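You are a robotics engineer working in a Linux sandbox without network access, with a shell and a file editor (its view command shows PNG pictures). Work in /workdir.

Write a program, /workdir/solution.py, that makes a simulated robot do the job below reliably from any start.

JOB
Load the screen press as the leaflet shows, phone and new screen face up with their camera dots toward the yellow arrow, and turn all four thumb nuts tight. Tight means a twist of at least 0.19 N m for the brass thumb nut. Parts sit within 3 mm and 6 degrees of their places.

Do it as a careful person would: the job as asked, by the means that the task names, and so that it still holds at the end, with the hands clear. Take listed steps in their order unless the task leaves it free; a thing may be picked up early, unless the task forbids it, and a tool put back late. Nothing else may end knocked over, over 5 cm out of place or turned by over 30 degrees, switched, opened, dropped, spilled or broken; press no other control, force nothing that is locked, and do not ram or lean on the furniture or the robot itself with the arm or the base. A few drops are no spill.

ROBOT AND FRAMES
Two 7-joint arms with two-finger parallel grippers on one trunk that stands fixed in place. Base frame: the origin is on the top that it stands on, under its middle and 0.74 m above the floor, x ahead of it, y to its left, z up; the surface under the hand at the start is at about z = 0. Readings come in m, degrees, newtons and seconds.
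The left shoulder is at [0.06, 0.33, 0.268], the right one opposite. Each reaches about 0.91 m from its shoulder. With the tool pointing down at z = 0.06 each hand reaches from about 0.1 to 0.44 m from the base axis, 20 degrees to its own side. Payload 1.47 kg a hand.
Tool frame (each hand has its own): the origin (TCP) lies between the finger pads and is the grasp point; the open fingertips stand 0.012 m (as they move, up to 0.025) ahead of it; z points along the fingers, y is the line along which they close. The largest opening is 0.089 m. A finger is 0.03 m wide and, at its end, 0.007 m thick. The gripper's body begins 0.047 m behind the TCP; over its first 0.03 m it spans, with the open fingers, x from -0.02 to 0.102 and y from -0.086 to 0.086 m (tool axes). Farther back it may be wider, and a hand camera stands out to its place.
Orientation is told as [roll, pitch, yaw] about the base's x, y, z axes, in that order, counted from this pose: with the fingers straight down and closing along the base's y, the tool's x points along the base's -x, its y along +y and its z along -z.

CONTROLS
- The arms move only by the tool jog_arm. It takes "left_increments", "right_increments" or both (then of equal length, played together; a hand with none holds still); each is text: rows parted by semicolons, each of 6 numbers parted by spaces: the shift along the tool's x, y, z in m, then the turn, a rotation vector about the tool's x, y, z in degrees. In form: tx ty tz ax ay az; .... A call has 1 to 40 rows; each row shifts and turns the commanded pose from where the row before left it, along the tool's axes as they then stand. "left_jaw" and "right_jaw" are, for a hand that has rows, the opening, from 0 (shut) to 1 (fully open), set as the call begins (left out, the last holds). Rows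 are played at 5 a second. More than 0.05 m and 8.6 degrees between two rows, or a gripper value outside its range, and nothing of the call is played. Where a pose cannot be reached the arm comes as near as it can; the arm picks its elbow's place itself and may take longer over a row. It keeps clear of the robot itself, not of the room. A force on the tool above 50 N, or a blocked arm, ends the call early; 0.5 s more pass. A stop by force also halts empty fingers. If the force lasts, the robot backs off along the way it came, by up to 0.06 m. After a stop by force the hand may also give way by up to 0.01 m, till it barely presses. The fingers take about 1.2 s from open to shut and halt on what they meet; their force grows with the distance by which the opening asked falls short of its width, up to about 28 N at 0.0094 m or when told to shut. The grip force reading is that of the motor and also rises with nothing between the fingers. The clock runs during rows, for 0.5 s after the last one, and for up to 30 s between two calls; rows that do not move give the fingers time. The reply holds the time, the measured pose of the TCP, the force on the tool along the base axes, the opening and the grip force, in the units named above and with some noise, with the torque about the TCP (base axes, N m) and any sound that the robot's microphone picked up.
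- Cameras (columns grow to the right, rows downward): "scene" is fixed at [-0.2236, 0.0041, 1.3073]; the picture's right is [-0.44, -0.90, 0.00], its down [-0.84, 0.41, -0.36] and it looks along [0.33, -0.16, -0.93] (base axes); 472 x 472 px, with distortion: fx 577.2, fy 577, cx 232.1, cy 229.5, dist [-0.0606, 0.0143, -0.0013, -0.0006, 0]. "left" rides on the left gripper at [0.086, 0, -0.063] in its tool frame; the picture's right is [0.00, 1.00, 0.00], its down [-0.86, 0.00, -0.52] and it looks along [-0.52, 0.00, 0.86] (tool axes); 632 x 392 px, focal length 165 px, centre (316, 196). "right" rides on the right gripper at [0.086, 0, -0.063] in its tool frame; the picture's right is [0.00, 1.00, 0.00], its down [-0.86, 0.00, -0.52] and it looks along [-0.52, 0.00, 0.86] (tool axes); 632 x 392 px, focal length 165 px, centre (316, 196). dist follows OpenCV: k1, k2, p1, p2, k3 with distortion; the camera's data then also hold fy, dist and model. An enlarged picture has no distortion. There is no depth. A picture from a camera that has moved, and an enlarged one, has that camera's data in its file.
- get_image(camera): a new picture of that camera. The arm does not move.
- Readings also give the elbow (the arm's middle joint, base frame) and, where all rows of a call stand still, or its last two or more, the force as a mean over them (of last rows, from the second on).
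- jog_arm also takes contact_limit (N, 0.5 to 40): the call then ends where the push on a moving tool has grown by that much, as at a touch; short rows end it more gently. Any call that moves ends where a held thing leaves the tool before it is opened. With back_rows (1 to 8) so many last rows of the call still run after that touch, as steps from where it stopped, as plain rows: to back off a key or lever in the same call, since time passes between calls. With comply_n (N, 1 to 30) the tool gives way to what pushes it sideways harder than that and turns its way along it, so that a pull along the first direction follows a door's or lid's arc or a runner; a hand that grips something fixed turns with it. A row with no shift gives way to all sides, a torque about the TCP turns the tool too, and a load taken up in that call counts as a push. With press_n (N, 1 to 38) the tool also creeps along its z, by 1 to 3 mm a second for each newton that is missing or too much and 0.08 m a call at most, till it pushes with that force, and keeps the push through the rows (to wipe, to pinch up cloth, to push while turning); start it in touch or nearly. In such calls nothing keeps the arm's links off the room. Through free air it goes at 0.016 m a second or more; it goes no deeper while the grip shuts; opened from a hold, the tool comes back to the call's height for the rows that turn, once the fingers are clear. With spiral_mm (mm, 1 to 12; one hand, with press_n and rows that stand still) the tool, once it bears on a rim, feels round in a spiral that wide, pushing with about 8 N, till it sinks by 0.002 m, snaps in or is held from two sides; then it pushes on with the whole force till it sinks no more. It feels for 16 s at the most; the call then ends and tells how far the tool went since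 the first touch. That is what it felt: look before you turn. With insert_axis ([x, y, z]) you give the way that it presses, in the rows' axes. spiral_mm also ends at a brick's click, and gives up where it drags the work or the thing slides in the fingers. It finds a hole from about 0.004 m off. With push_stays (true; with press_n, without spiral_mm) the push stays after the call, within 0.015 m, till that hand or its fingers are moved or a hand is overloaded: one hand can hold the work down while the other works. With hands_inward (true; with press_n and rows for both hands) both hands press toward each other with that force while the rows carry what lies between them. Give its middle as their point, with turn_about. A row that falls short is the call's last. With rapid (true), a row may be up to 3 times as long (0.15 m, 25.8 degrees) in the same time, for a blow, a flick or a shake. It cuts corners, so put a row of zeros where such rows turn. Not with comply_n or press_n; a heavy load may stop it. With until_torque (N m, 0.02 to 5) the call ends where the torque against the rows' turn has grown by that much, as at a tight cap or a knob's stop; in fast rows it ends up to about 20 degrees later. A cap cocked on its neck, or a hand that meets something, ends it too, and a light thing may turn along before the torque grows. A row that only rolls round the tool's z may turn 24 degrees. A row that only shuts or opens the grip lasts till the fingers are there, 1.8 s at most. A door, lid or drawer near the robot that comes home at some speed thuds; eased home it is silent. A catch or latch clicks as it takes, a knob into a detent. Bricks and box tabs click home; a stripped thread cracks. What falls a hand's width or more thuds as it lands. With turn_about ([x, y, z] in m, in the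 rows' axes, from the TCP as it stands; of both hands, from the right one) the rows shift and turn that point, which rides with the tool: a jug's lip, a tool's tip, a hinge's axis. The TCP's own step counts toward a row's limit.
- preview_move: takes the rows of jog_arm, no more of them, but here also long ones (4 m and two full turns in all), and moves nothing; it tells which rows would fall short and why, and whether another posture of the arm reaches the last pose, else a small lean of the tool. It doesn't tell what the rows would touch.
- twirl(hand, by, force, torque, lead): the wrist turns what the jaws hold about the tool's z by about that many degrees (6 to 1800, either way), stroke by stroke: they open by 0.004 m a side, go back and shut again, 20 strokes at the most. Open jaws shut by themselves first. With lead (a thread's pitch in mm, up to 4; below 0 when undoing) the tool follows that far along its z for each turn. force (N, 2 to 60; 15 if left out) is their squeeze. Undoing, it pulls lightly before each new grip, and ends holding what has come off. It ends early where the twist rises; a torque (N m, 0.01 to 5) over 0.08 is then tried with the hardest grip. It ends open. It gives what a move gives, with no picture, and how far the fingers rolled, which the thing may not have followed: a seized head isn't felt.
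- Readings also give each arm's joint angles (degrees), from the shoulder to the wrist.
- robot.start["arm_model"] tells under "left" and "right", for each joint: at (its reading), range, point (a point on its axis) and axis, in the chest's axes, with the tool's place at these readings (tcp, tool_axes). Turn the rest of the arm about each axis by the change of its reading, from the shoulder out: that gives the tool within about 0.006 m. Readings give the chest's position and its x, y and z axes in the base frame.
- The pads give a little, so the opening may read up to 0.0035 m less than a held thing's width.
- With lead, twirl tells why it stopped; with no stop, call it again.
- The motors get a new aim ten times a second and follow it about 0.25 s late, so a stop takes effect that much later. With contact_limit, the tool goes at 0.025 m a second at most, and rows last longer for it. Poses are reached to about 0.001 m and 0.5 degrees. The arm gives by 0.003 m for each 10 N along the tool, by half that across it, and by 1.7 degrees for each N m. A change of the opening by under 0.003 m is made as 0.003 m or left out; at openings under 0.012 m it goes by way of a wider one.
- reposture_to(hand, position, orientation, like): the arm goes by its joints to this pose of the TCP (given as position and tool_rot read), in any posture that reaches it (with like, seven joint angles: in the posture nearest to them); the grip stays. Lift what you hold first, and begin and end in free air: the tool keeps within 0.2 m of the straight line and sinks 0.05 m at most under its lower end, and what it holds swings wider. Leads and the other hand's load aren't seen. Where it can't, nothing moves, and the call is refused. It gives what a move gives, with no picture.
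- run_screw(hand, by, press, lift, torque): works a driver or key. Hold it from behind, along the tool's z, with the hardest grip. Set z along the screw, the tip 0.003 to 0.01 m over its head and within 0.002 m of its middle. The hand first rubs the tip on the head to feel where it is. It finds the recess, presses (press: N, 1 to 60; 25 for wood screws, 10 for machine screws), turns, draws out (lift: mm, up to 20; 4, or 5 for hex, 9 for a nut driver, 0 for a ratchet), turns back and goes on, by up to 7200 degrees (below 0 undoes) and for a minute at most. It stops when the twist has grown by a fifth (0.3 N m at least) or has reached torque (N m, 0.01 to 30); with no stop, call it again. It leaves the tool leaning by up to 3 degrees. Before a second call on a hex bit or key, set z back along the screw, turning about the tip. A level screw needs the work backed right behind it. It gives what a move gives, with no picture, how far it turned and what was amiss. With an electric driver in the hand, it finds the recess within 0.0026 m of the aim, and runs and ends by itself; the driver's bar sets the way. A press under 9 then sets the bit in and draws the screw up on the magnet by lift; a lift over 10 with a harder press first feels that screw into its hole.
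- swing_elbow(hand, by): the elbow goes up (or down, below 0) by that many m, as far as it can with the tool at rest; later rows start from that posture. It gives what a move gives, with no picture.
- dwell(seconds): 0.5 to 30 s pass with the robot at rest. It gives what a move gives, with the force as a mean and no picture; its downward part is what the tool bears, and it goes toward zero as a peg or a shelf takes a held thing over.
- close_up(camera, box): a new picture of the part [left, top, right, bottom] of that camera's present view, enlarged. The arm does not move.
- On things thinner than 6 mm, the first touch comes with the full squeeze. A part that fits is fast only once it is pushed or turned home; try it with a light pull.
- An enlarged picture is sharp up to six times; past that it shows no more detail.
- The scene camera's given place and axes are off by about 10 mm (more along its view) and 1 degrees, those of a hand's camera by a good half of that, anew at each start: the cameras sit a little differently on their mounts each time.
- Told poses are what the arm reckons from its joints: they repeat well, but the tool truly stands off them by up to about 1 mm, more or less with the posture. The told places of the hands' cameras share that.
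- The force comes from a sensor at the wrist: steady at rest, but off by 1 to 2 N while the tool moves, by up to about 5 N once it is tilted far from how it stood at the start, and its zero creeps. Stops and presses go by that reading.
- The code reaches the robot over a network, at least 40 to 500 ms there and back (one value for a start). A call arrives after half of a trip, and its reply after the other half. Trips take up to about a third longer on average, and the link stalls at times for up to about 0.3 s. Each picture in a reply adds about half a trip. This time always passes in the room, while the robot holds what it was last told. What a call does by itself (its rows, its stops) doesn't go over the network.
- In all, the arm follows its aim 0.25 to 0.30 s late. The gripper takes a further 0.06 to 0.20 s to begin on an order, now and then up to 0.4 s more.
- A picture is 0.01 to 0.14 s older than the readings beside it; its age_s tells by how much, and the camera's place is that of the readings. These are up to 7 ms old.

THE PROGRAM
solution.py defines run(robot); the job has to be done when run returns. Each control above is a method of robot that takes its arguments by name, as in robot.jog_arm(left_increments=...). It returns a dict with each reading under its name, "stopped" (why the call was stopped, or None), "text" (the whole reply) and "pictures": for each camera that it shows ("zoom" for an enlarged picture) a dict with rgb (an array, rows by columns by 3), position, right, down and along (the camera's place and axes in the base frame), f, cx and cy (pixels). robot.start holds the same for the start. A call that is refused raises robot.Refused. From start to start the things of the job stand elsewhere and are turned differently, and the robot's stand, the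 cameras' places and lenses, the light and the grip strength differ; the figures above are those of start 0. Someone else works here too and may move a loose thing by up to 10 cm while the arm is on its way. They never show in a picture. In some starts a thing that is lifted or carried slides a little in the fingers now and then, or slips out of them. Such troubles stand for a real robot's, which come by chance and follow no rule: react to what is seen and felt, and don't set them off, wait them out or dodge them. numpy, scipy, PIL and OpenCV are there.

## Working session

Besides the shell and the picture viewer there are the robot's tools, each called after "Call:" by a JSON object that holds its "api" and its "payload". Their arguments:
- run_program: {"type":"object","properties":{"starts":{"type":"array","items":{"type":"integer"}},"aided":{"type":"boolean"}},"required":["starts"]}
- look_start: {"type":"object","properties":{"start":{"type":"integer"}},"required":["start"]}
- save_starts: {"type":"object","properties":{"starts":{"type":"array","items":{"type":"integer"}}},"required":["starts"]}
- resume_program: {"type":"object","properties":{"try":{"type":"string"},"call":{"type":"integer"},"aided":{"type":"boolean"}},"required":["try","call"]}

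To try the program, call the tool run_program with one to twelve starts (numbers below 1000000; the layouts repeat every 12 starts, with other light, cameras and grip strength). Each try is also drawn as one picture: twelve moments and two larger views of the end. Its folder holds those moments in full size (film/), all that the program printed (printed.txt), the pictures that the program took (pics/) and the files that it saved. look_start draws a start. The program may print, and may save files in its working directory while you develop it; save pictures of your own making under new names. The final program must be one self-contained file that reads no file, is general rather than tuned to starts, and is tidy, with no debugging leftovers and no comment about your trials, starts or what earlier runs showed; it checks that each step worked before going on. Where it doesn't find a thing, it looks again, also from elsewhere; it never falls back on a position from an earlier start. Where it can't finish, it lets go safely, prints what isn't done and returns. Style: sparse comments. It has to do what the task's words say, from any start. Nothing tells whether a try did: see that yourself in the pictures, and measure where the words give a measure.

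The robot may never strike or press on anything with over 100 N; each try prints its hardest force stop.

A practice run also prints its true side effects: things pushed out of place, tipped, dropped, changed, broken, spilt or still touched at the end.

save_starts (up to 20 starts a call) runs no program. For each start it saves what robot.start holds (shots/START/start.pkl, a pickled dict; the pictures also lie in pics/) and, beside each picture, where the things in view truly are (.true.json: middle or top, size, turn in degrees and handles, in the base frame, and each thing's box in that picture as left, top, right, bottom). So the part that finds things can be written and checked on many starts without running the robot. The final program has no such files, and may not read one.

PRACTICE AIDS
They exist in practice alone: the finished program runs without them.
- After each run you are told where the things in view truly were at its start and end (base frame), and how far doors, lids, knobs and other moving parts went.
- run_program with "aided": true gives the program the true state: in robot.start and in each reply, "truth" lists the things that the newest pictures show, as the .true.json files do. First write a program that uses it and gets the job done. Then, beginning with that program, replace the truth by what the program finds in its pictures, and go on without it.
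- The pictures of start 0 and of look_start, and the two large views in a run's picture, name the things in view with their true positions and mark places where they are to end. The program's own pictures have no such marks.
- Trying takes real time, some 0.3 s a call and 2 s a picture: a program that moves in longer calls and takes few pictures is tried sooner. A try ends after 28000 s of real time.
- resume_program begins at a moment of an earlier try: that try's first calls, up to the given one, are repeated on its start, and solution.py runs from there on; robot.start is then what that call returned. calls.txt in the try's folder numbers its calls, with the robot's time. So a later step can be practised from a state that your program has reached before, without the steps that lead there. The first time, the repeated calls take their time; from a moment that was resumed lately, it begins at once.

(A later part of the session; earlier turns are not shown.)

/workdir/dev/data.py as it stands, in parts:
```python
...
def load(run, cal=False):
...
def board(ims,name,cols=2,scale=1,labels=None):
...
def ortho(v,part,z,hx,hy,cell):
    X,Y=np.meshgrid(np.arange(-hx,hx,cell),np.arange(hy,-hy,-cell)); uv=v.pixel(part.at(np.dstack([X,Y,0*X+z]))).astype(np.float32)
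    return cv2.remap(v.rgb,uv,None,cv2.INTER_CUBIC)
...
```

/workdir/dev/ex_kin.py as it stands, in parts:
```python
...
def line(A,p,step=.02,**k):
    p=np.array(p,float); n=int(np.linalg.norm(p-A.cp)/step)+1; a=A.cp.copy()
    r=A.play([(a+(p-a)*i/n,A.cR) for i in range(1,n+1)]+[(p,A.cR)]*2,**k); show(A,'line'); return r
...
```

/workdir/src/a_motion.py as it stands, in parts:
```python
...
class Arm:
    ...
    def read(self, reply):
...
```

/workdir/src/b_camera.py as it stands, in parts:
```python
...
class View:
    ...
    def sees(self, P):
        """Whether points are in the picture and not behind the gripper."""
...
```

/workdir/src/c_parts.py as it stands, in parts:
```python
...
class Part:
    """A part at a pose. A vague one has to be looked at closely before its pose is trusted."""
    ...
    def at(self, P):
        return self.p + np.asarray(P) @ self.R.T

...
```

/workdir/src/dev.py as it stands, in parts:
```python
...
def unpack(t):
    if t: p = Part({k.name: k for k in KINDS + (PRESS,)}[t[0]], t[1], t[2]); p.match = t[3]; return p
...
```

```bash
cd /workdir && sed -n 381,720p src/e_job.py; cat src/dev.py; cat dev/drops.py
```

```text
            old = part  #DEV
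            (part, views), seen_by = self.examine(way.arm, part), way.arm
            log('  seen', way.arm.name, part.p.round(4), ((part.p - old.p) * 1e3).round(1), round(part.match, 2), len(views))  #DEV
        else:
            raise Trouble('neither hand gets at the %s' % kind.name)
        arm = way.arm
        arm.go(way.p + (part.at(kind.hull)[:, 2].max() + .035 - way.p[2]) * UP, way.R)
        TAG[0] = 'near ' + kind.name  #DEV
        view = arm.eye.look(part.p, zoom_for(kind, True))
        check = fit(part, [view], .004, (.01, .01, .0005, 0, 0, .2))
        seen = fit(part, views + [view], .002, (.003, .003, .0005, 0, 0, .1))
        log('  near', arm.polar(arm.pose)[3:].round(), ((check.p - part.p) * 1e3).round(1), round(check.match, 2), ((seen.p - part.p) * 1e3).round(1), round(seen.match, 2), arm.q.round())  #DEV
        if check.match < .45 or np.linalg.norm((check.p - part.p)[:2]) > .003:
            raise Trouble('the %s has moved' % kind.name)
        R = way.R if kind.round and part.upright else seen.R @ part.R.T @ way.R
        self.take(way, seen, seen.p + R @ way.R.T @ (way.p - part.p), R)
        self.loose.remove(part)
        TAG[0] = 'gripped ' + kind.name  #DEV
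        if not kind.round:
            arm.first_sight = arm.sight_held()
            self.rests = [seen if rest.covers(seen) and not seen.astray else rest for rest in self.rests]
        arm.rise()
        return arm

    def take(self, way, part, p, R):
        """Go down round a part and close the fingers on it."""
        arm, kind = way.arm, part.kind
        arm.settle(np.r_[p[:2], arm.p[2]], R, .0004)
        growth = (tip_depth(kind.width) - tip_depth(arm.opening)) * -R[2, 2]
        on_ground = kind.height < .006 and part.foot < TRAY + .002
        if arm.feel_down(p - (growth + .003) * on_ground * UP, R, 4):
            higher = arm.p + (growth + .0004) * UP
            log('   touched', ((higher - p) * 1e3).round(1))  #DEV
            if higher[2] - p[2] > max(.002, kind.height - BITE.get(kind, .001) - .0035) or not part.upright and higher[2] - p[2] > .002:
                self.failed += [(way, 25), (way._replace(R=way.R @ turn(UP, 180)), 25 * kind.round)]
                raise Trouble('the fingers meet something beside the %s' % kind.name)
            p = np.r_[p[:2], higher[2]]
        arm.settle(p, R)
        held = part.seen_from(arm)
        arm.grip(kind.width - (.0065 if kind.height < .005 else .0095))
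        if not -.0036 < arm.opening - kind.width < .0018:
            log('   opening', arm.opening)  #DEV
            arm.grip(way.opening)
            self.failed.append((way, 10 * kind.round))
            raise Trouble('the fingers do not close on the %s' % kind.name)
        if not (kind.round and part.upright):
            axis = held.R[:, 0 if part.upright else 2]
            held.R = Rotation.align_vectors(axis * [1, 0, 1], axis)[0].as_matrix() @ held.R
        held.p[1] = 0
        arm.hold(held)

    # -------- setting down

    def free_spots(self, arm, radius):
        """Patches of bare bench, those near the press first."""
        spots = np.array([[x, y, 0] for x in np.arange(.18, .42, .02) for y in np.arange(-.64, .24, .02)])
        gaps = [part.distance(spots) for part in self.loose + [arm.press]] + [self.room.leaflet_distance(spots) - .01]
        gaps += [np.linalg.norm(spots - base * [1, 1, 0], axis=1) - .16 for base in SHOULDER.values()]
        for spot in sorted(spots[np.min(gaps, 0) > radius + .01], key=lambda spot: np.linalg.norm(spot - arm.press.p)):
            patch = spot + np.r_[circle(radius * .4), circle(radius)]
            tones = [view.sample(view.pixel(patch)) for view in self.overview if view.sees(patch).all()]
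            if any(np.linalg.norm(some[:, 1:], axis=1).max() < .18 for some in tones):
                yield spot

    def set_downs(self, arm, held, upright):
        """The ways to put a held part on a free rest of its size, or to stand or lay it on the bench."""
        kind, others = held.kind, self.loose + self.fixtures(arm)
        rests = [standing(kind, rest.p, heading(rest.R[:, 0]) + angle) for rest in self.rests for angle in (0, 180)
                 if abs(rest.kind.width - kind.width) < .001 and not any(rest.covers(part) for part in self.loose)]
        rests.sort(key=lambda rest: np.linalg.norm(rest.p - SHOULDER[arm.name]) + 2 * np.linalg.norm(rest.p - arm.press.p))
        spots = itertools.islice(self.free_spots(arm, max(.03, kind.length / 2 + .005)), 0, 90, 6)
        spots = (Part(kind, spot + kind.height / 2 * UP) if upright else lying(kind, spot, 0) for spot in spots)
        for target in itertools.chain(rests, spots):
            for wrists in arm.usual, arm.unusual:
                yield from itertools.islice(self.placings(arm, held, target, others, wrists), 3)

    def set_aside(self, arm):
        """Put the held part down, to be gripped anew."""
        kind = arm.held.kind
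        ways = itertools.chain(self.set_downs(arm, arm.held, True), self.set_downs(arm, arm.held, False) if kind.round else [])
        way = self.reach(ways, 'set the %s down' % kind.name)
        arm.go(way.p + .014 * UP, way.R)
        arm.feel_down(way.p - .004 * UP, way.R, 2)
        log('  aside', arm.held.within(way).p.round(3), ((arm.p - way.p) * 1e3).round(1))  #DEV
        part = arm.held.within(way)
        part.match = 1.
        self.loose.append(part)
        arm.release(kind.width + .008)

    def seat(self, arm, place):
        """Bring the held part home and let go of it."""
        kind = place.kind
        for attempt in range(3):
            way = self.reach(self.seatings(arm, arm.held, place), 'seat the ' + kind.name)
            TAG[0] = 'carried ' + kind.name  #DEV
            slid, moved = arm.has_slid(), not self.press_stands(arm)
            if moved:
                self.find_press_again(arm)
            if slid or moved:
                way = self.reach(self.seatings(arm, arm.held, place), 'seat the ' + kind.name)
            p, R = way.p + .0012 * bool(attempt) * level(180 * attempt + 45), way.R
            entry = max(GUIDE_TOPS.get(kind, BED + .021) - arm.held.within(way).foot, 0) + SLIDE + .002
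            arm.go(p + (entry + .003) * UP, R)
            arm.settle(p + entry * UP, R, .0004)
            if self.lower(arm, p, R):
                log('  seated', round(heading(R[:, 0])), arm.q.round())  #DEV
                return arm.release(way.opening)
            arm.rise()
        raise Trouble('the %s does not go in' % kind.name)

    def lower(self, arm, p, R):
        """Lower a held part, feeling for its way in; tells whether it got home, given that it may have slid."""
        kind, aim = arm.held.kind, p - .004 * UP
        arm.rest()
        idle = arm.force
        for _ in range(4):
            met = arm.feel_down(aim, R)
            if not arm.grips_still():
                raise Trouble('the %s has slipped out' % kind.name)
            push = (arm.force - idle) * [1, 1, 0]
            log('   lower', met, ((arm.p - p) * 1e3).round(1), (arm.force - idle).round(1))  #DEV
            if met and kind not in SHEETS and arm.p[2] - p[2] > .0005:
                arm.jog([np.zeros(6)] * 2, press_n=8, spiral_mm=5, insert_axis=(-arm.R[2]).tolist())
                log('   spiral', ((arm.p - p) * 1e3).round(1), arm.force.round(1), str(arm.reply['stopped'])[30:60])  #DEV
                break
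            if arm.p[2] - p[2] < .003 or np.linalg.norm(push) < .6:
                break
            aim[:2] = arm.p[:2] + .0008 * unit(push)[:2]
            arm.move(np.r_[aim[:2], arm.p[2] + .001], R)
        return arm.p[2] - p[2] < SLIDE

    # -------- checking

    def sits(self, arm, place, lift=0.):
        """Whether the camera shows a part in its place, or `lift` above it."""
        target = place.within(arm.press)
        target.p[2] += lift
        TAG[0] = 'check ' + place.kind.name  #DEV
        views = [arm.eye.look(target.p, zoom_for(place.kind, False))]
        return is_shown(target, views) or is_shown(target, views + arm.second_sight(target.p, zoom_for(place.kind, False)))

    def audit(self):
        """Look whether the pegs and the top layer are still in. For a peg that is out, the layers have to come off."""
        arm = self.nearest
        self.find_press_again(arm)
        TAG[0] = 'audit'  #DEV
        views = [view for side in heading(arm.press.R[:, 0]) + np.array([180, 270, 0, 90])
                 for view in self.look_round(arm, arm.press.p, side, .13, (.05, .025, 0))]
        free = not any(place.kind is BAR for place in self.fitted)
        layers = [place for place in self.fitted if place.kind in SHEETS and free]
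        out = [place for place in layers[-1:] if not any(is_shown(place.within(arm.press), [view]) for view in views)]
        pegs = [place for place in self.fitted if place.kind is PEG and not peg_shows(place.within(arm.press), views)]
        if pegs and free:
            self.loose += [place.within(arm.press) for place in layers if place not in out]
            out = layers
        out += pegs
        log('AUDIT', len(views), [(place.kind.name, place.p.round(3)) for place in out])  #DEV
        self.fitted = [place for place in self.fitted if place not in out]
        self.last, self.in_doubt = arm.press.p, False
        for kind in {place.kind for place in out} - {part.kind for part in self.loose}:
            self.look_for(kind, arm.press.p)

    # -------- tightening

    def turnings(self, nut):
        """The ways to put the fingers round a nut on its stud, those that leave room for long strokes first."""
        for arm in sorted(self.arms, key=lambda arm: np.linalg.norm(arm.p - arm.press.p)):
            p = nut.within(arm.press).p + (.0055 - NUT.height / 2 + tip_depth(NUT.width)) * UP
            ways = [arm.approach(Pose(p, tool_axes(-side)), NUT.width + .011, arm.usual[:1]) for side in range(0, 360, 10)]
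            strokes = []
            for k, way in enumerate(ways):
                ahead = [ways[(k + n) % 36] for n in range(22)]
                room = len(list(itertools.takewhile(lambda pair: all(pair) and abs(pair[0].q[6] - pair[1].q[6]) < 30,
                                                    zip(ahead, ahead[1:]))))
                if room > 8:
                    strokes.append((arm.effort(Pose(p, way.R)) - room, k))
            yield from (ways[k] for _, k in sorted(strokes)[:4])

    def tighten(self, nut):
        """Turn a nut down till its twist is reached; returns how far it has turned."""
        way = self.reach(self.turnings(nut), 'turn a thumb nut')
        if not self.press_stands(way.arm):
            self.find_press_again(way.arm)
            way = self.reach(self.turnings(nut), 'turn a thumb nut')
        arm, turned = way.arm, 0
        arm.go(way.p + .018 * UP, way.R)
        if arm.feel_down(way.p, way.R, 4):
            raise Trouble('the fingers do not get round a thumb nut')
        for _ in range(8):
            arm.settle(way.p, way.R, .0004)
            reply = arm.read(self.robot.twirl(hand=arm.name, by=1080, force=15, torque=TWIST, lead=1.))
            log('   twirl', round(heading(way.R[:, 0])), ((arm.p - way.p) * 1e3).round(1), arm.q.round(), [line for line in reply['text'].split('\n') if line.startswith(('fingers', 'strokes', 'stopped'))], reply['t'], reply.get('fingers rolled'))  #DEV
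            turned += sum(map(float, re.findall(r'fingers rolled: (\S+)', reply['text'])))
            arm.grip(way.opening)
            if 'torque asked' in reply['text']:
                arm.rise()
                if not self.sits(arm, nut):
                    raise Trouble('a thumb nut stops short of its bar')
                return turned
            if 'on nothing' in reply['text']:
                break
            arm.roll(30 - (heading(way.R[:, 0]) - heading(arm.R[:, 0]) + 30) % 360)
        raise Trouble('a thumb nut does not get tight')

    def tighten_all(self):
        """Go round the nuts till none gives any more, since tightening one may ease another."""
        nuts, firm = [place for place in self.places if place.kind is NUT], 1
        for nut in nuts * 4:
            firm = firm + 1 if self.persist(self.tighten, nut) < 45 else 1
            if firm == len(nuts):
                return
        raise Hopeless('the thumb nuts do not stay tight')

    # -------- the course of the work

    def recover(self):
        """After a trouble, get both hands free and up, and look for what has been dropped."""
        for arm in self.arms:
            self.in_doubt |= bool(self.fitted) and arm.press.distance(arm.p * [1, 1, 0]) < .07
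            if arm.held and not arm.grips_still():
                log('LOST', arm.held.kind.name, arm.p)  #DEV
                kind, self.last = arm.held.kind, arm.p
                arm.hold(None)
                arm.rise()
                self.look_for(kind, self.last)
            arm.rise()
            if arm.held:
                self.set_aside(arm)

    def persist(self, step, *arguments):
        """Try a step till it has worked; returns its result."""
        trouble = None
        for _ in range(10):
            try:
                if trouble:
                    self.recover()
                return step(*arguments)
            except (Trouble, self.robot.Refused) as error:
                log('TROUBLE', error)  #DEV
                trouble = error
        raise Hopeless(trouble)

    def fit_part(self, place):
        """Fetch a part and bring it to a place, or to where it can be gripped better."""
        kind = place.kind
        parts = [part for part in self.loose if part.kind is kind]
        part = min(parts, key=lambda part: part.tries // 3 + (part.match < .62) - part.astray / 2 + part.p[1] / 10)
        arm = self.pick(part, place)
        if not any(self.seatings(arm, arm.held, place)):
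            return self.set_aside(arm)
        self.seat(arm, place)
        self.last = place.within(arm.press).p
        if not self.sits(arm, place, THREAD * (kind is NUT)):
            self.in_doubt = True
            return self.look_for(kind, self.last)
        self.enter(place)

    def enter(self, place):
        if place.kind is NUT:
            self.persist(self.tighten, place)
        self.fitted.append(place)
        self.failed = []
        if place is self.places[-2]:
            self.tighten_all()

    def advance(self):
        """Do the one thing that is due next."""
        place, press = self.todo[0], self.right.press
        target = place.within(press)
        target.p[2] += THREAD * (place.kind is NUT)
        self.loose = [part for part in self.loose if part.tries < 6]
        there = [part for part in self.loose if part.kind is place.kind and is_near(part, target)]
        strays = [part for part in self.loose if press.distance(part.p * [1, 1, 0]) < .001
                  and (self.in_doubt or part.kind is not place.kind)]
        if there:
            self.loose.remove(there[0])
            self.enter(place)
        elif strays:
            self.set_aside(self.pick(max(strays, key=lambda part: part.p[2]), None))
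        elif self.in_doubt:
            self.audit()
        elif not any(part.kind is place.kind for part in self.loose):
            self.failed = []
            self.search(place.kind)
        else:
            self.fit_part(place)

    def work(self):
        if not restore(self):  #DEV
            self.persist(self.survey)  #DEDENT
        for _ in range(4 * len(self.places)):
            snapshot(self)  #DEV
            self.persist(self.advance)
            if not self.todo:
                return
        raise Hopeless('the work makes no headway')

    def stand_clear(self):
        """Put down what is still held, and take the hands away."""
        for arm in self.arms:
            with contextlib.suppress(Trouble, self.robot.Refused):
                if arm.held:
                    arm.rise()
                    self.set_aside(arm)
            with contextlib.suppress(Trouble, self.robot.Refused):
                if arm.held:
                    arm.feel_down(arm.p * [1, 1, 0], arm.R)
                    arm.release(arm.opening + .01)
                arm.rise()
                arm.park()


def run(robot):
    robot = Counted(robot)  #DEV
    job = Job(robot)
    try:
        job.work()
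    except Hopeless as reason:
        left = collections.Counter(place.kind.name for place in job.todo)
        print('Stopped: %s. Not done: %s.' % (reason, ', '.join('%d x %s' % (n, name) for name, n in left.items())))
    finally:  #DEV
        dump()  #DEV
    job.stand_clear()


import pickle, time, types, sys, base64, zlib
REFUSAL = 200
np.set_printoptions(precision=4, suppress=True, linewidth=200)
LOG = []
def log(*a):
    LOG.append(' '.join(map(str, a)))
    if str(a[0]) in ('LOST', 'SLID'): print(*a)
KEPT, SNAPS, TAG, CALLS, STATE = [], {}, [''], [0], None
def keep(view):
    if TAG[0] is not None: KEPT.append(dict(n=len(KEPT), call=CALLS[0], tag=TAG[0], arm=view.eye.arm.name, rgb=cv2.imencode('.png', view.rgb)[1].tobytes(), f=view.f, centre=view.centre, told=view.told, tool=(*view.tool, view.opening), offset=view.eye.offset.copy(), truth=getattr(view.eye, 'truth', None), q=view.eye.arm.q))
def dump():
    open('log.txt', 'w').write('\n'.join(LOG) + '\n'); print(collections.Counter(l[8:50] for l in LOG if l.startswith('TROUBLE')))
    pickle.dump(KEPT, open('views.pkl', 'wb')); pickle.dump(SNAPS, open('snaps.pkl', 'wb'))
class Counted:
    def __init__(s, robot):
        s.robot, s.Refused, s.start = robot, robot.Refused, robot.start
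        if STATE: s.start = dict(pickle.loads(zlib.decompress(base64.b85decode(STATE)))['start'], **{k: v for k, v in robot.start.items() if k != 'pictures'})
    def __getattr__(s, name):
        def call(**k):
            CALLS[0] += 1
            r = getattr(s.robot, name)(**k)
            if r.get('stopped') and 'as was asked' not in r['stopped'] and 'spiral_mm' not in k and name != 'twirl': log('STOP', CALLS[0], name, r['stopped'][:200])
            for l in r['text'].split('\n'):
                if 'sound' in l or 'heard' in l or 'microphone' in l: log('SOUND', CALLS[0], l[:120])
            return r
        return call
def pack(p): return p and (p.kind.name, p.p, p.R, p.match)
def unpack(t):
    if t: p = Part({k.name: k for k in KINDS + (PRESS,)}[t[0]], t[1], t[2]); p.match = t[3]; return p
def snapshot(job):
    start = {'pictures': {}}
    for a in job.arms:
        pic = job.robot.start['pictures'][a.name]
        start.update({k: v for k, v in a.reply.items() if k.startswith(a.name)})
        start['pictures'][a.name] = dict(pic, rgb=np.zeros_like(pic['rgb'][:1, :1]))
    SNAPS[CALLS[0]] = dict(start=start, n=len(job.fitted), fitted=[job.places.index(p) for p in job.fitted], rests=[pack(p) for p in job.rests], doubt=job.in_doubt, loose=[pack(p) for p in job.loose], leaflet=job.room.leaflet, last=job.last, call=CALLS[0],
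        arms=[dict(press=pack(a.press), jaw=a.jaw, marks=a.marks.patches, eye={k: v for k, v in vars(a.eye).items() if k not in ('arm', 'truth')}) for a in job.arms])
def restore(job):
    if not STATE: return False
    s = pickle.loads(zlib.decompress(base64.b85decode(STATE)))
    job.fitted, job.rests, job.in_doubt = [job.places[k] for k in s['fitted']], [unpack(p) for p in s['rests']], s['doubt']
    job.loose, job.room.leaflet, job.last, CALLS[0] = [unpack(p) for p in s['loose']], s['leaflet'], s['last'], s['call']
    for a, d in zip(job.arms, s['arms']): a.press, a.jaw = unpack(d['press']), d['jaw']; vars(a.eye).update(d['eye']); a.marks = Marks.__new__(Marks); a.marks.patches = d['marks']
    for k in s['views']:
        p, R = k['told']
        v = View(dict(rgb=cv2.imdecode(np.frombuffer(k['rgb'], np.uint8), 1), f=k['f'], cx=k['centre'][0] + .5, cy=k['centre'][1] + .5, position=p, right=R[:, 0], down=R[:, 1], along=R[:, 2]), getattr(job, k['arm']).eye)
        KEPT[-1]['tag'] = 'survey'; job.overview.append(v)
    return True

RNG, DROP, CHANCE = [None], [None], .4
def let_fall(arm):
    jaw = arm.jaw
    log('DROP', arm.held.kind.name, arm.p.round(3), 'call', CALLS[0])
    arm.grip(arm.opening + .008); arm.rest(); arm.grip(jaw)
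    arm.reply['stopped'] = 'forced drop'
_pick, _follow, _look_for = Job.pick, Arm.follow, Job.look_for
def pick(self, part, place):
    if RNG[0] is None: RNG[0] = np.random.default_rng(int(self.robot.start['pictures']['scene']['rgb'].sum()))
    arm = _pick(self, part, place)
    if place and not getattr(place, 'dropped', False):
        place.dropped = True
        if RNG[0].random() < CHANCE:
            u = RNG[0].random()
            if u < .3: let_fall(arm); raise Trouble('forced drop')
            DROP[0] = RNG[0].random() if u < .85 else 1.
    return arm
def follow(self, places, axes, rest=1, **o):
    if self.held and DROP[0] is not None and len(places) > 2 and not o and min(p[2] for p in places) > .11:
        n = max(1, round(DROP[0] * len(places))); DROP[0] = None
        _follow(self, places[:n], axes[:n], 0); let_fall(self); return self.reply
    return _follow(self, places, axes, rest, **o)
def look_for(self, kind, p):
    r = _look_for(self, kind, p)
    T = (self.left if p[1] > -.1 else self.right).eye.truth or []
    log('  truth', [(t['centre'], t['tilt'], t['foot_top_z']) for t in T if kind.name.split()[-1] in t['name'] and np.linalg.norm((t['centre'] - p)[:2]) < .2])
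    return r
Job.pick, Arm.follow, Job.look_for = pick, follow, look_for
Job.tighten = lambda self, nut: 0
_search = Job.search
def search(self, kind):
    spots = [np.array([x, y, 0]) for x in (.03, .2, .37) for y in np.arange(-.68, .3, .15)]
    spots.sort(key=lambda p: np.linalg.norm((p - self.last)[:2]))
    if not any(self.look_for(kind, p) for p in [self.last] + spots[:4]):
        log('GIVEN UP', kind.name)
        if kind in SHEETS or kind is BAR: raise Hopeless('no %s is to be found' % kind.name)
        self.places.remove([p for p in self.todo if p.kind is kind][-1])
Job.search = search
Job.tighten_all = lambda self: 0
```

```bash
cd /workdir && ls dev runs old && cat dev/fake.py dev/cases.py dev/t32.py dev/data.py dev/ed.py dev/after.py dev/show.py dev/state.py dev/droponly.py
```

```text
dev:
after.py
all.pkl
cal.pkl
cases.py
collect.py
data.py
droponly.py
drops.py
ed.py
endtruth.py
ex_cam.py
ex_kin.py
ex_lib.py
fake.py
held.py
last.py
leaf.pkl
lower.py
mont.py
off0left.npy
off0r.npy
off0right.npy
probe.py
seq.py
show.py
sil.py
state.py
t1.py
t10.py
t11.py
t12.py
t13.py
t14.py
t15.py
t16.py
t17.py
t18.py
t19.py
t2.py
t20.py
t21.py
t22.py
t23.py
t24.py
t25.py
t26.py
t27.py
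t28.py
t3.py
t30.py
t31.py
t32.py
t4.py
t5.py
t6.py
t7.py
t8.py
t9.py
trace.py

old:
src_030
src_032
src_034

runs:
002_start1
003_start0
004_start0
005_start0
006_start0
007_start0
008_start0
009_start0
010_start0
011_start1
012_start12
012_start13
012_start14
012_start15
012_start16
012_start17
013_start18
013_start19
013_start20
013_start21
013_start22
013_start23
014_start18
015_start6
016_start27
017_start27
018_start27
019_start27
020_start27
021_start27
022_start27
023_start27
024_start27
025_start27
026_start25
026_start27
027_start27
028_start27
029_start27
030_start36
030_start37
030_start38
030_start39
030_start40
030_start41
030_start42
030_start43
030_start44
030_start45
030_start46
030_start47
031_start1
032_start48
032_start49
033_start50
033_start51
033_start52
033_start53
033_start54
033_start55
033_start56
033_start57
033_start58
033_start59
033_start60
033_start61
034_start62
034_start63
034_start64
034_start65
034_start66
034_start67
034_start68
034_start69
import pickle,time,sys,json,glob
for f in sorted(glob.glob('/workdir/src/[a-z]_*.py'))+['/workdir/src/dev.py']: exec(compile(open(f).read(),f,'exec'))
class Fake:
    class Refused(Exception): pass
    verbose=False
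    def __init__(s,i): s.start=pickle.load(open(f'/workdir/shots/{i}/start.pkl','rb')); s.st=dict(s.start); s.n=0
    def reposture_to(s,hand,position,orientation,like):
        s.n+=1
        if s.verbose: print('   ',hand,np.round(position,3),np.round(orientation),np.round(like))
        s.st.update({hand+'_position':position,hand+'_tool_rot':orientation,hand+'_joint angles':like}); return dict(s.st)
def setq(A,q):
    p,R,_=forward(A.name,np.array(q,float))
    A.read(A.robot.reposture_to(A.name,p[0].tolist(),Rotation.from_matrix(R[0]*[-1,1,-1]).as_euler('xyz',degrees=True),list(q)))
def arms(i=0):
    rb=Fake(i); room=Room(); L,R=Arm(rb,'left',room),Arm(rb,'right',room); L.other,R.other=R,L
    return rb,room,L,R
exec(open('/workdir/dev/data.py').read())
NAMES={k.name:k for k in KINDS}
def cases(s):
    run=f'034_start{s}'; V,E=load(run,True); P=presses(run); out=[]; call=None
    for l in open(f'/workdir/runs/{run}/log.txt'):
        if l.startswith('DROP'): call=int(l.split()[-1])
        if l.startswith('OUTCOME'):
            m=re.match(r'OUTCOME (.*?) \[(.*?)\] (.*)',l); kind=NAMES[m[1]]; t=eval(m[3])
            after=[v for v in V if v.call>call]
            seq=list(itertools.takewhile(lambda v:v.tag.startswith(('search','over')),after))
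            c=types.SimpleNamespace(s=s,kind=kind,p=np.array(m[2].split(),float),t=t,search=[v for v in seq if v.tag[0]=='s'],over=[v for v in seq if v.tag[0]=='o'],call=call)
            if c.search: c.press=P[c.search[0].arm]; out.append(c)
    return out
def crop(v,p,r,size=100):
    uv=v.pixel(np.array(p)); k=size/2/(r/v.grain(np.array(p)))
    return 255*(cv2.warpAffine(v.rgb,np.array([[k,0,size/2-k*uv[0]],[0,k,size/2-k*uv[1]]]),(size,size),flags=cv2.INTER_CUBIC)/255.)**.8
exec(open('dev/cases.py').read())
room=Room()
def tilt(p): return round(math.degrees(math.acos(np.clip(p.R[2,2],-1,1))))
for s in map(int,sys.argv[1].split(',')):
    for c in cases(s):
        if c.t and (len(sys.argv)<3 or c.kind.name.split()[-1] in sys.argv[2]):
            r=[];ok=True
            for stage in 1,2:
                if stage==2 and not c.over: continue
                t0=time.time(); vs=c.search if stage==1 else c.over+[max(c.search,key=lambda v:min(np.linalg.norm(v.p-o.p) for o in c.over)*v.sees(np.array(c.t[0])))]
                f=find_fallen(vs,c.kind,*((c.p,.16) if stage==1 else (np.array(c.t[0]),.06)))
                b=[p for p in f if np.linalg.norm(p.p-c.t[0])<.015][:1]
                tt=c.t[2] if c.kind in(PEG,NUT) else min(c.t[2],180-c.t[2])
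                ok=ok and b and (b[0].match>.5 if stage==1 else np.abs(b[0].p-c.t[0]).max()<.0027 and abs(tilt(b[0])-tt)<5 and b[0].match>.55)
                r.append(' '.join('%s t%d %.2f'%(((p.p-c.t[0])*1e3).round().astype(int),tilt(p),p.match) for p in b)+' o '+' '.join('%.2f'%p.match for p in f if np.linalg.norm(p.p-c.t[0])>=.015 and p.match>.4)+' %.0fs'%(time.time()-t0))
            if not ok or not c.kind.round: print('' if ok else '**',s,c.kind.name[-6:],c.t[2],' | '.join(r))
exec(open('/workdir/dev/fake.py').read())
from PIL import Image
def keep(v): pass
def load(run, cal=False):
    d=glob.glob(f'/workdir/runs/{run}')[0] if glob.glob(f'/workdir/runs/{run}') else glob.glob(f'/workdir/runs/*_start{run}')[-1]
    K=pickle.load(open(d+'/views.pkl','rb'))
    eyes={n:types.SimpleNamespace(offset=np.zeros(6),gains=np.ones(3,np.float32),arm=types.SimpleNamespace(name=n),axes=None,place=None) for n in ('left','right')}
    V=[]
    for k in K:
        e=eyes[k['arm']]; e.arm.p,e.arm.R,e.arm.opening=k['tool']
        if cal: e.offset=K[[i for i,j in enumerate(K) if j['arm']==k['arm']][-1]]['offset']
        p,R=k['told']; e.axes=e.arm.R.T@R; e.place=(p-e.arm.p)@e.arm.R
        v=View(dict(rgb=cv2.imdecode(np.frombuffer(k['rgb'],np.uint8),1),f=k['f'],cx=k['centre'][0]+.5,cy=k['centre'][1]+.5,position=p,right=R[:,0],down=R[:,1],along=R[:,2]),e)
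        v.call,v.held=k['call'],k.get('held'); v.tag,v.truth,v.n,v.arm,v.q=k['tag'],k['truth'],k['n'],k['arm'],k['q']; V.append(v)
    for n in eyes:
        S=[v for v in V if v.arm==n and v.tag=="survey"]
        if S: balance(eyes[n],S[:4])
    return V,eyes
def board(ims,name,cols=2,scale=1,labels=None):
    ims=[np.ascontiguousarray(np.clip(i,0,255).astype(np.uint8)) for i in ims]
    ims=[cv2.cvtColor(i,cv2.COLOR_GRAY2RGB) if i.ndim==2 else i for i in ims]
    if scale!=1: ims=[cv2.resize(i,None,fx=scale,fy=scale,interpolation=cv2.INTER_AREA if scale<1 else cv2.INTER_CUBIC) for i in ims]
    h=max(i.shape[0] for i in ims); w=max(i.shape[1] for i in ims)
    W=np.zeros((h*((len(ims)+cols-1)//cols),w*cols,3),np.uint8)
    for k,i in enumerate(ims):
        if labels: cv2.putText(i,str(labels[k]),(3,12),0,.4,(255,255,0),1)
        W[h*(k//cols):h*(k//cols)+i.shape[0],w*(k%cols):w*(k%cols)+i.shape[1]]=i
    Image.fromarray(W).save('/workdir/v/'+name+'.png')
def overlay(v,part,margin=.006,size=200,cols=((0,255,0),)):
    parts=part if isinstance(part,list) else [part]
    uv=v.pixel(parts[0].at(parts[0].kind.hull)); c=(uv.min(0)+uv.max(0))/2; r=np.ptp(uv,axis=0).max()/2+margin/v.grain(parts[0].p); k=size/2/r
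    M=np.array([[k,0,size/2-k*c[0]],[0,k,size/2-k*c[1]]]); im=cv2.warpAffine(v.rgb,M,(size,size),flags=cv2.INTER_CUBIC)
    im=(255*(im/255.)**.7).astype(np.uint8)
    for part,col in zip(parts,cols):
        for P,t in part.edges():
            pts,_=outline(v,part.at(P),48)
            for q in v.pixel(pts)@M[:,:2].T+M[:,2]: cv2.circle(im,tuple((q*16).astype(int)),10,col,-1,cv2.LINE_AA,4)
    return im
def loadc(s):
    V,eyes=load(f'01[23]_start{s}'); C=pickle.load(open('/workdir/dev/cal.pkl','rb'))
    for n in eyes: eyes[n].offset=C[s,n][0]
    for v in V: v.correct()
    return V,{n:Part(PRESS,*C[s,n][1:]) for n in eyes}
BY={'mat':MAT,'body':PHONE,'screen':SCREEN,'pad':PAD,'plate':PLATE,'bar':BAR,'peg':PEG,'sleeve':SLEEVE,'nut':NUT,'token':TOKEN}
def true_part(t):
    k=BY[t['name'].split()[-1]]
    return Part(k,np.r_[t['centre'][:2],t['foot_top_z'][0]+k.height/2],turn(UP,t['yaw']+90*(t['size'][1]>.1)))
def ortho(v,part,z,hx,hy,cell):
    X,Y=np.meshgrid(np.arange(-hx,hx,cell),np.arange(hy,-hy,-cell)); uv=v.pixel(part.at(np.dstack([X,Y,0*X+z]))).astype(np.float32)
    return cv2.remap(v.rgb,uv,None,cv2.INTER_CUBIC)
def visits(V):
    for a,b in zip(V,V[1:]):
        if a.tag.startswith('hover') and b.tag.startswith('near'):
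            T=[t for t in a.truth if t['name']==a.tag[6:]]
            t=min(T,key=lambda t:np.linalg.norm(t['centre']-a.tool[0]),default=None)
            if t and np.linalg.norm((t['centre']-a.tool[0])[:2])<.004: yield a,b,true_part(t)
import re
def presses(run):
    out={}
    for l in open(f'/workdir/runs/{run}/log.txt'):
        if l.startswith('calibrated'):
            b=re.findall(r'\[([^\]]*)\]',l); p=np.array(b[2].split(),float); yaw=float(l.split(']')[3].split()[0]); out[l.split()[1]]=Part(PRESS,p,turn(UP,yaw))
    return out
A,B,C,D,J=['/workdir/src/'+x+'.py' for x in 'a_motion b_camera c_parts d_find e_job'.split()]
def sub(f,a,b,n=1):
    s=open(f).read(); assert s.count(a)>=1,(f,a); open(f,'w').write(s.replace(a,b) if n==0 else s.replace(a,b,n))
def between(f,a,b,new):
    s=open(f).read(); i=s.index(a); j=s.index(b,i) if b else len(s); open(f,'w').write(s[:i]+new+s[j:])
import sys,re
L=[l.rstrip() for l in open(f'/workdir/runs/{sys.argv[1]}/log.txt') if not l.startswith(('preview','refused','   mark','   held','  check','  peg'))]
L=[re.sub(r'np\.float64\(([^)]*)\)',r'\1',l).replace('array','').replace('  ',' ') for l in L]
i=[k for k,l in enumerate(L) if l.startswith(('DROP','LOST'))]
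k0=i[0] if len(sys.argv)<4 else int(sys.argv[3])
for k in range(k0,min(len(L),k0+int(sys.argv[2]))): print(k,L[k][:230])
exec(open('dev/data.py').read())
ims=[];lab=[]
for spec in sys.argv[2:]:
    run,calls=spec.split(':'); V,E=load(run,True)
    for c in calls.split(','):
        v=min(V,key=lambda v:abs(v.call-int(c))); ims.append(255*(v.rgb/255.)**.7); lab.append(f'{run[-2:]} {v.call} {v.tag}')
board(ims,'a',int(sys.argv[1]),2/int(sys.argv[1]),lab)
import pickle,sys,base64,zlib,cv2,numpy as np
d='/workdir/runs/'+sys.argv[1]; S=pickle.load(open(d+'/snaps.pkl','rb'))
if len(sys.argv)<3: print({c:s['n'] for c,s in S.items()}); sys.exit()
s=S[int(sys.argv[2])]
s['views']=[dict(k,truth=None,rgb=cv2.imencode('.jpg',cv2.imdecode(np.frombuffer(k['rgb'],np.uint8),1))[1].tobytes()) for k in pickle.load(open(d+'/views.pkl','rb')) if k['tag']=='survey']
open('/tmp/state.py','w').write('STATE = %r\n'%base64.b85encode(zlib.compress(pickle.dumps(s))))

RNG, DROP = [None], [None]
_follow = Arm.follow
def follow(self, places, axes, rest=1, **o):
    if self.held and DROP[0] is not None and len(places) > 2 and not o and min(p[2] for p in places) > .11:
        n = min(len(places) - 1, round(DROP[0] * len(places))); DROP[0] = None
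        if n: _follow(self, places[:n], axes[:n], 0)
        log('DROP', self.held.kind.name, self.p.round(3), 'call', CALLS[0])
        _follow(self, places[n:n + 2], axes[n:n + 2], 3, **{self.name + '_jaw': (self.opening + .012) / OPEN})
        self.hold(None); self.jaw = self.opening; self.reply['stopped'] = 'forced drop'
        return self.reply
    return _follow(self, places, axes, rest, **o)
Arm.follow = follow
def work(self):
    self.persist(self.survey)
    rng = np.random.default_rng(int(self.robot.start['pictures']['scene']['rgb'].sum()))
    order = [p for k in (NUT, SLEEVE, TOKEN, PEG, BAR, PLATE, PAD, SCREEN, PHONE, MAT) for p in self.places if p.kind is k]
    done = []
    for place in order:
        kind = place.kind
        parts = [p for p in self.loose if p.kind is kind and not p.astray and not any(np.linalg.norm((p.p - d)[:2]) < .012 for d in done)]
        if not parts: continue
        try:
            arm = self.pick(parts[0], place)
            DROP[0] = rng.random() if rng.random() < .7 else None
            try:
                if DROP[0] is not None: self.reach(self.seatings(arm, arm.held, place), 'x')
            except Trouble: pass
            DROP[0] = None
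            if arm.held:
                log('DROP', kind.name, arm.p.round(3), 'call', CALLS[0])
                arm.grip(arm.opening + .012); arm.hold(None)
            p = arm.p.copy()
            arm = self.left if p[1] > -.1 else self.right
            TAG[0] = 'search ' + kind.name
            truth = []
            for side in heading(p - SHOULDER[arm.name]) + np.array([180, 70, -70]):
                if self.look_round(arm, p * [1, 1, 0], side, .18, (-.06, -.01, -.11, .04)): truth += arm.eye.truth or []
            short = [k for k, v in dict(mat=MAT, body=PHONE, screen=SCREEN, pad=PAD, plate=PLATE, bar=BAR, peg=PEG, sleeve=SLEEVE, nut=NUT, token=TOKEN).items() if v is kind][0]
            T = [t for t in truth if t['name'].split()[-1] == short and not any(np.linalg.norm((t['centre'] - q)[:2]) < .004 for q in done + [o.p for o in self.loose if o.kind is kind])]
            t = min(T, key=lambda t: np.linalg.norm((t['centre'] - p)[:2]), default=None)
            log('OUTCOME', kind.name, p.round(3), t and (t['centre'], t['yaw'], t.get('tilt'), t['foot_top_z']))
            if t:
                c = np.array(t['centre']); done.append(c)
                TAG[0] = 'over ' + kind.name
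                for side in rng.uniform(0, 360) + np.array([0, 180, 90, 270]):
                    if self.look_from(arm, np.r_[c[:2], .13], side, c, zoom_for(kind, False)):
                        arm.second_sight(c, zoom_for(kind, False)); break
        except (Trouble, self.robot.Refused) as e:
            log('TROUBLE', e)
            if parts[0] in self.loose: self.loose.remove(parts[0])
            for arm in self.arms:
                with contextlib.suppress(Trouble):
                    arm.rise()
                if arm.held: arm.grip(arm.opening + .012); arm.hold(None)
Job.work = work
```

View /workdir/start0/pics/000_scene.png

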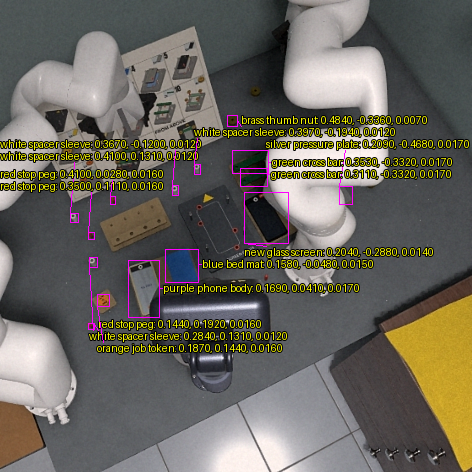

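```bash
cd /workdir && cat dev/t31.py; cat runs/032_start49/log.txt | grep -v '^preview\|mark\|held' | head -60 | cut -c1-200; ls runs/032_start49 | head; tail -3 runs/032_start49/calls.txt | cut -c1-200
```

```text
exec(open('dev/fake.py').read())
rb=Fake(0); job=Job(rb); job.room.leaflet=(np.array([.45,-.15,0]),0.,.215)
import sys
for arm in job.arms:
  ys=np.arange(-.08,.26,.08) if arm.name=='left' else np.arange(-.64,-.2,.08)
  for lean,z in ((30,.028),(-60,.035),(-52,.028),(38,.04)):
    print(arm.name,lean)
    for x in (.38,.30,.22):
        row=[]
        for y in ys[::-1]:
            s=''
            for side in range(0,360,30):
                pose=Pose(np.array([x,y,z]),tool_axes(side,lean))
                a,b=[arm.approach(pose,.02,w) is not None for w in (arm.usual,arm.unusual)]
                s+='B' if a and b else 'U' if a else 'o' if b else '.'
            row.append(s)
        print('  %.2f'%x,' '.join(row))
calls.txt
film
film.png
pics
printed.txt
snaps.pkl
solution.py
views.pkl
1088 2030.6 s close_up
1089 2030.7 s preview_move
1090 2035.7 s jog_armcat: runs/032_start49/log.txt: No such file or directory
```

```bash
cd /workdir && cat > dev/t33.py <<'E'
exec(open('dev/data.py').read())
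V,E=load('032_start49',True)
print([(v.call,v.tag) for v in V if v.tag.startswith('hover')][8:])
sel=[v for v in V if v.tag in('hover cushion pad','hover pressure plate','hover job token','hover new screen')][::2]+[v for v in V if v.tag=='hover cross bar'][-1:]+[v for v in V if v.tag=='hover white sleeve'][:1]
board([255*(v.rgb/255.)**.7 for v in sel],'a',2,1,[v.tag for v in sel])
E
python dev/t33.py | cut -c1-600
```

```text
[(252, 'hover bed mat'), (255, 'hover bed mat'), (290, 'hover phone'), (293, 'hover phone'), (327, 'hover new screen'), (331, 'hover new screen'), (368, 'hover cushion pad'), (371, 'hover cushion pad'), (408, 'hover pressure plate'), (411, 'hover pressure plate'), (443, 'hover white sleeve'), (446, 'hover white sleeve'), (484, 'hover white sleeve'), (487, 'hover white sleeve'), (531, 'hover white sleeve'), (534, 'hover white sleeve'), (566, 'hover white sleeve'), (569, 'hover white sleeve'), (607, 'hover cross bar'), (610, 'hover cross bar'), (646, 'hover cross bar'), (649, 'hover cross bar'),
```

View /workdir/v/a.png

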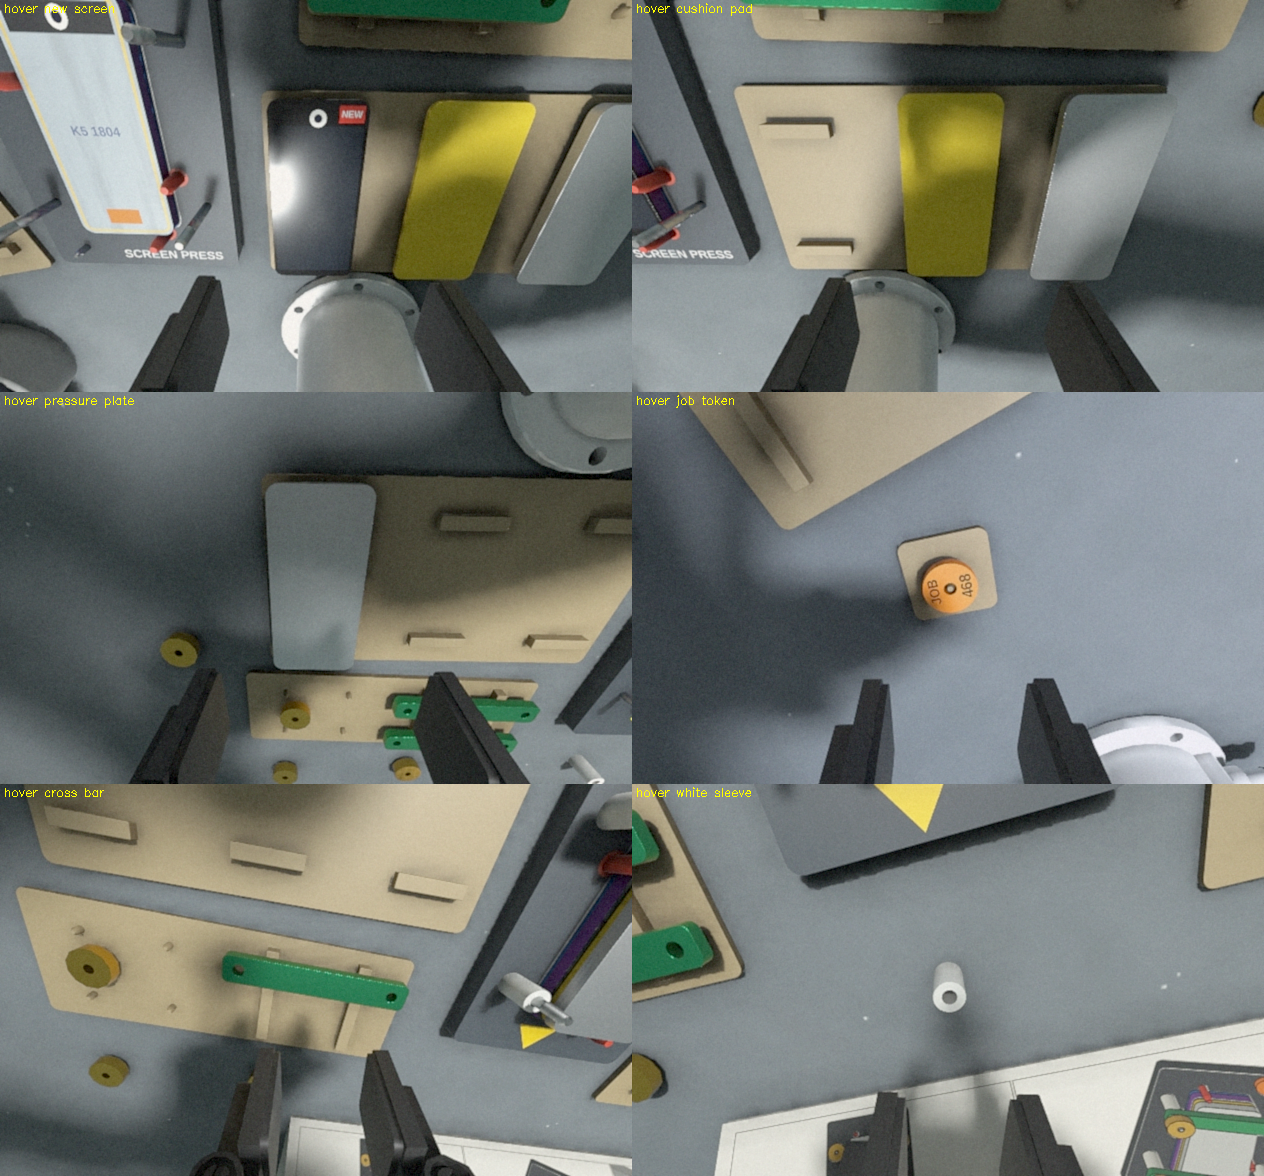

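```bash
cd /workdir && cat > dev/t33.py <<'E'
exec(open('dev/data.py').read())
ims=[]
for run in '032_start49','032_start48':
    V,E=load(run,True)
    S=pickle.load(open(f'runs/{run}/snaps.pkl','rb')); s=S[sorted(S)[0]]
    print([(t[0],t[1].round(3)) for t in s['rests']])
    for t in s['rests']:
        rest=unpack(t); pp=Part(rest.kind,rest.p*[1,1,0],rest.R)
        g=[v for v in V if v.tag.startswith(('gripped','near')) and np.linalg.norm((v.tool.p-rest.p)[:2])<.01]
        if not g: continue
        later=[v for v in V if v.call>g[-1].call and v.sees(pp.at(rest.kind.hull)).all() and not v.tag.startswith(('carr','mark','grip'))]
        if later:
            v=min(later,key=lambda v:np.linalg.norm((v.p-rest.p)[:2]))
            im=(255*(ortho(v,pp,.013,.08,.045,.0004)/255.)**.7).astype(np.uint8)
            for x in range(-8,9): cv2.line(im,(200+25*x,0),(200+25*x,8+8*(x==0)),(255,0,0),1)
            for y in range(-4,5): cv2.line(im,(0,112+25*y),(8+8*(y==0),112+25*y),(255,0,0),1)
            cv2.putText(im,rest.kind.name,(20,215),0,.5,(255,0,0),1); ims.append(im)
board(ims,'a',3)
E
python dev/t33.py | cut -c1-600
```

```text
Traceback (most recent call last):
  File "/workdir/dev/t33.py", line 6, in <module>
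    print([(t[0],t[1].round(3)) for t in s['rests']])
                                         ~^^^^^^^^^
KeyError: 'rests'
```

View /workdir/v/a.png

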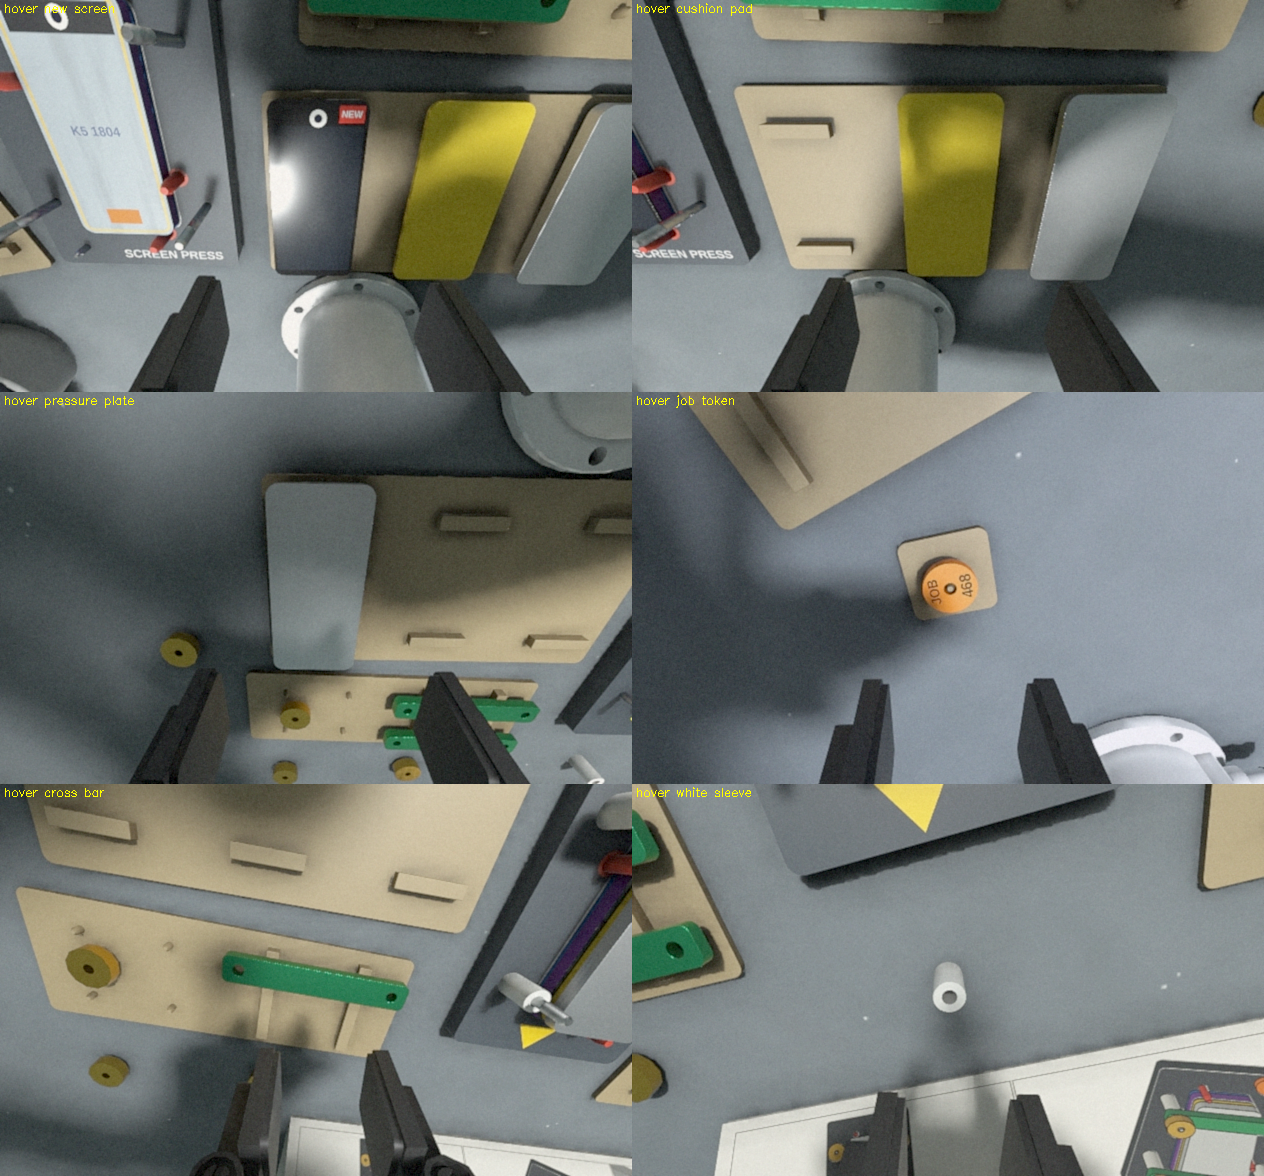

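```bash
cd /workdir && sed -i "s/s\['rests'\]/[t for t in s['loose'] if 'bar' in t[0] or t[0] in ('bed mat','phone','new screen','cushion pad','pressure plate')]/g; s/'032_start49','032_start48'/'032_start49',/" dev/t33.py && python dev/t33.py | cut -c1-600
```

```text
[('phone', array([0.16 , 0.05 , 0.017])), ('bed mat', array([ 0.181, -0.039,  0.014])), ('new screen', array([ 0.192, -0.292,  0.014])), ('cross bar', array([ 0.3  , -0.344,  0.018])), ('cross bar', array([ 0.342, -0.344,  0.018])), ('cushion pad', array([ 0.191, -0.382,  0.014])), ('pressure plate', array([ 0.194, -0.472,  0.016]))]
```

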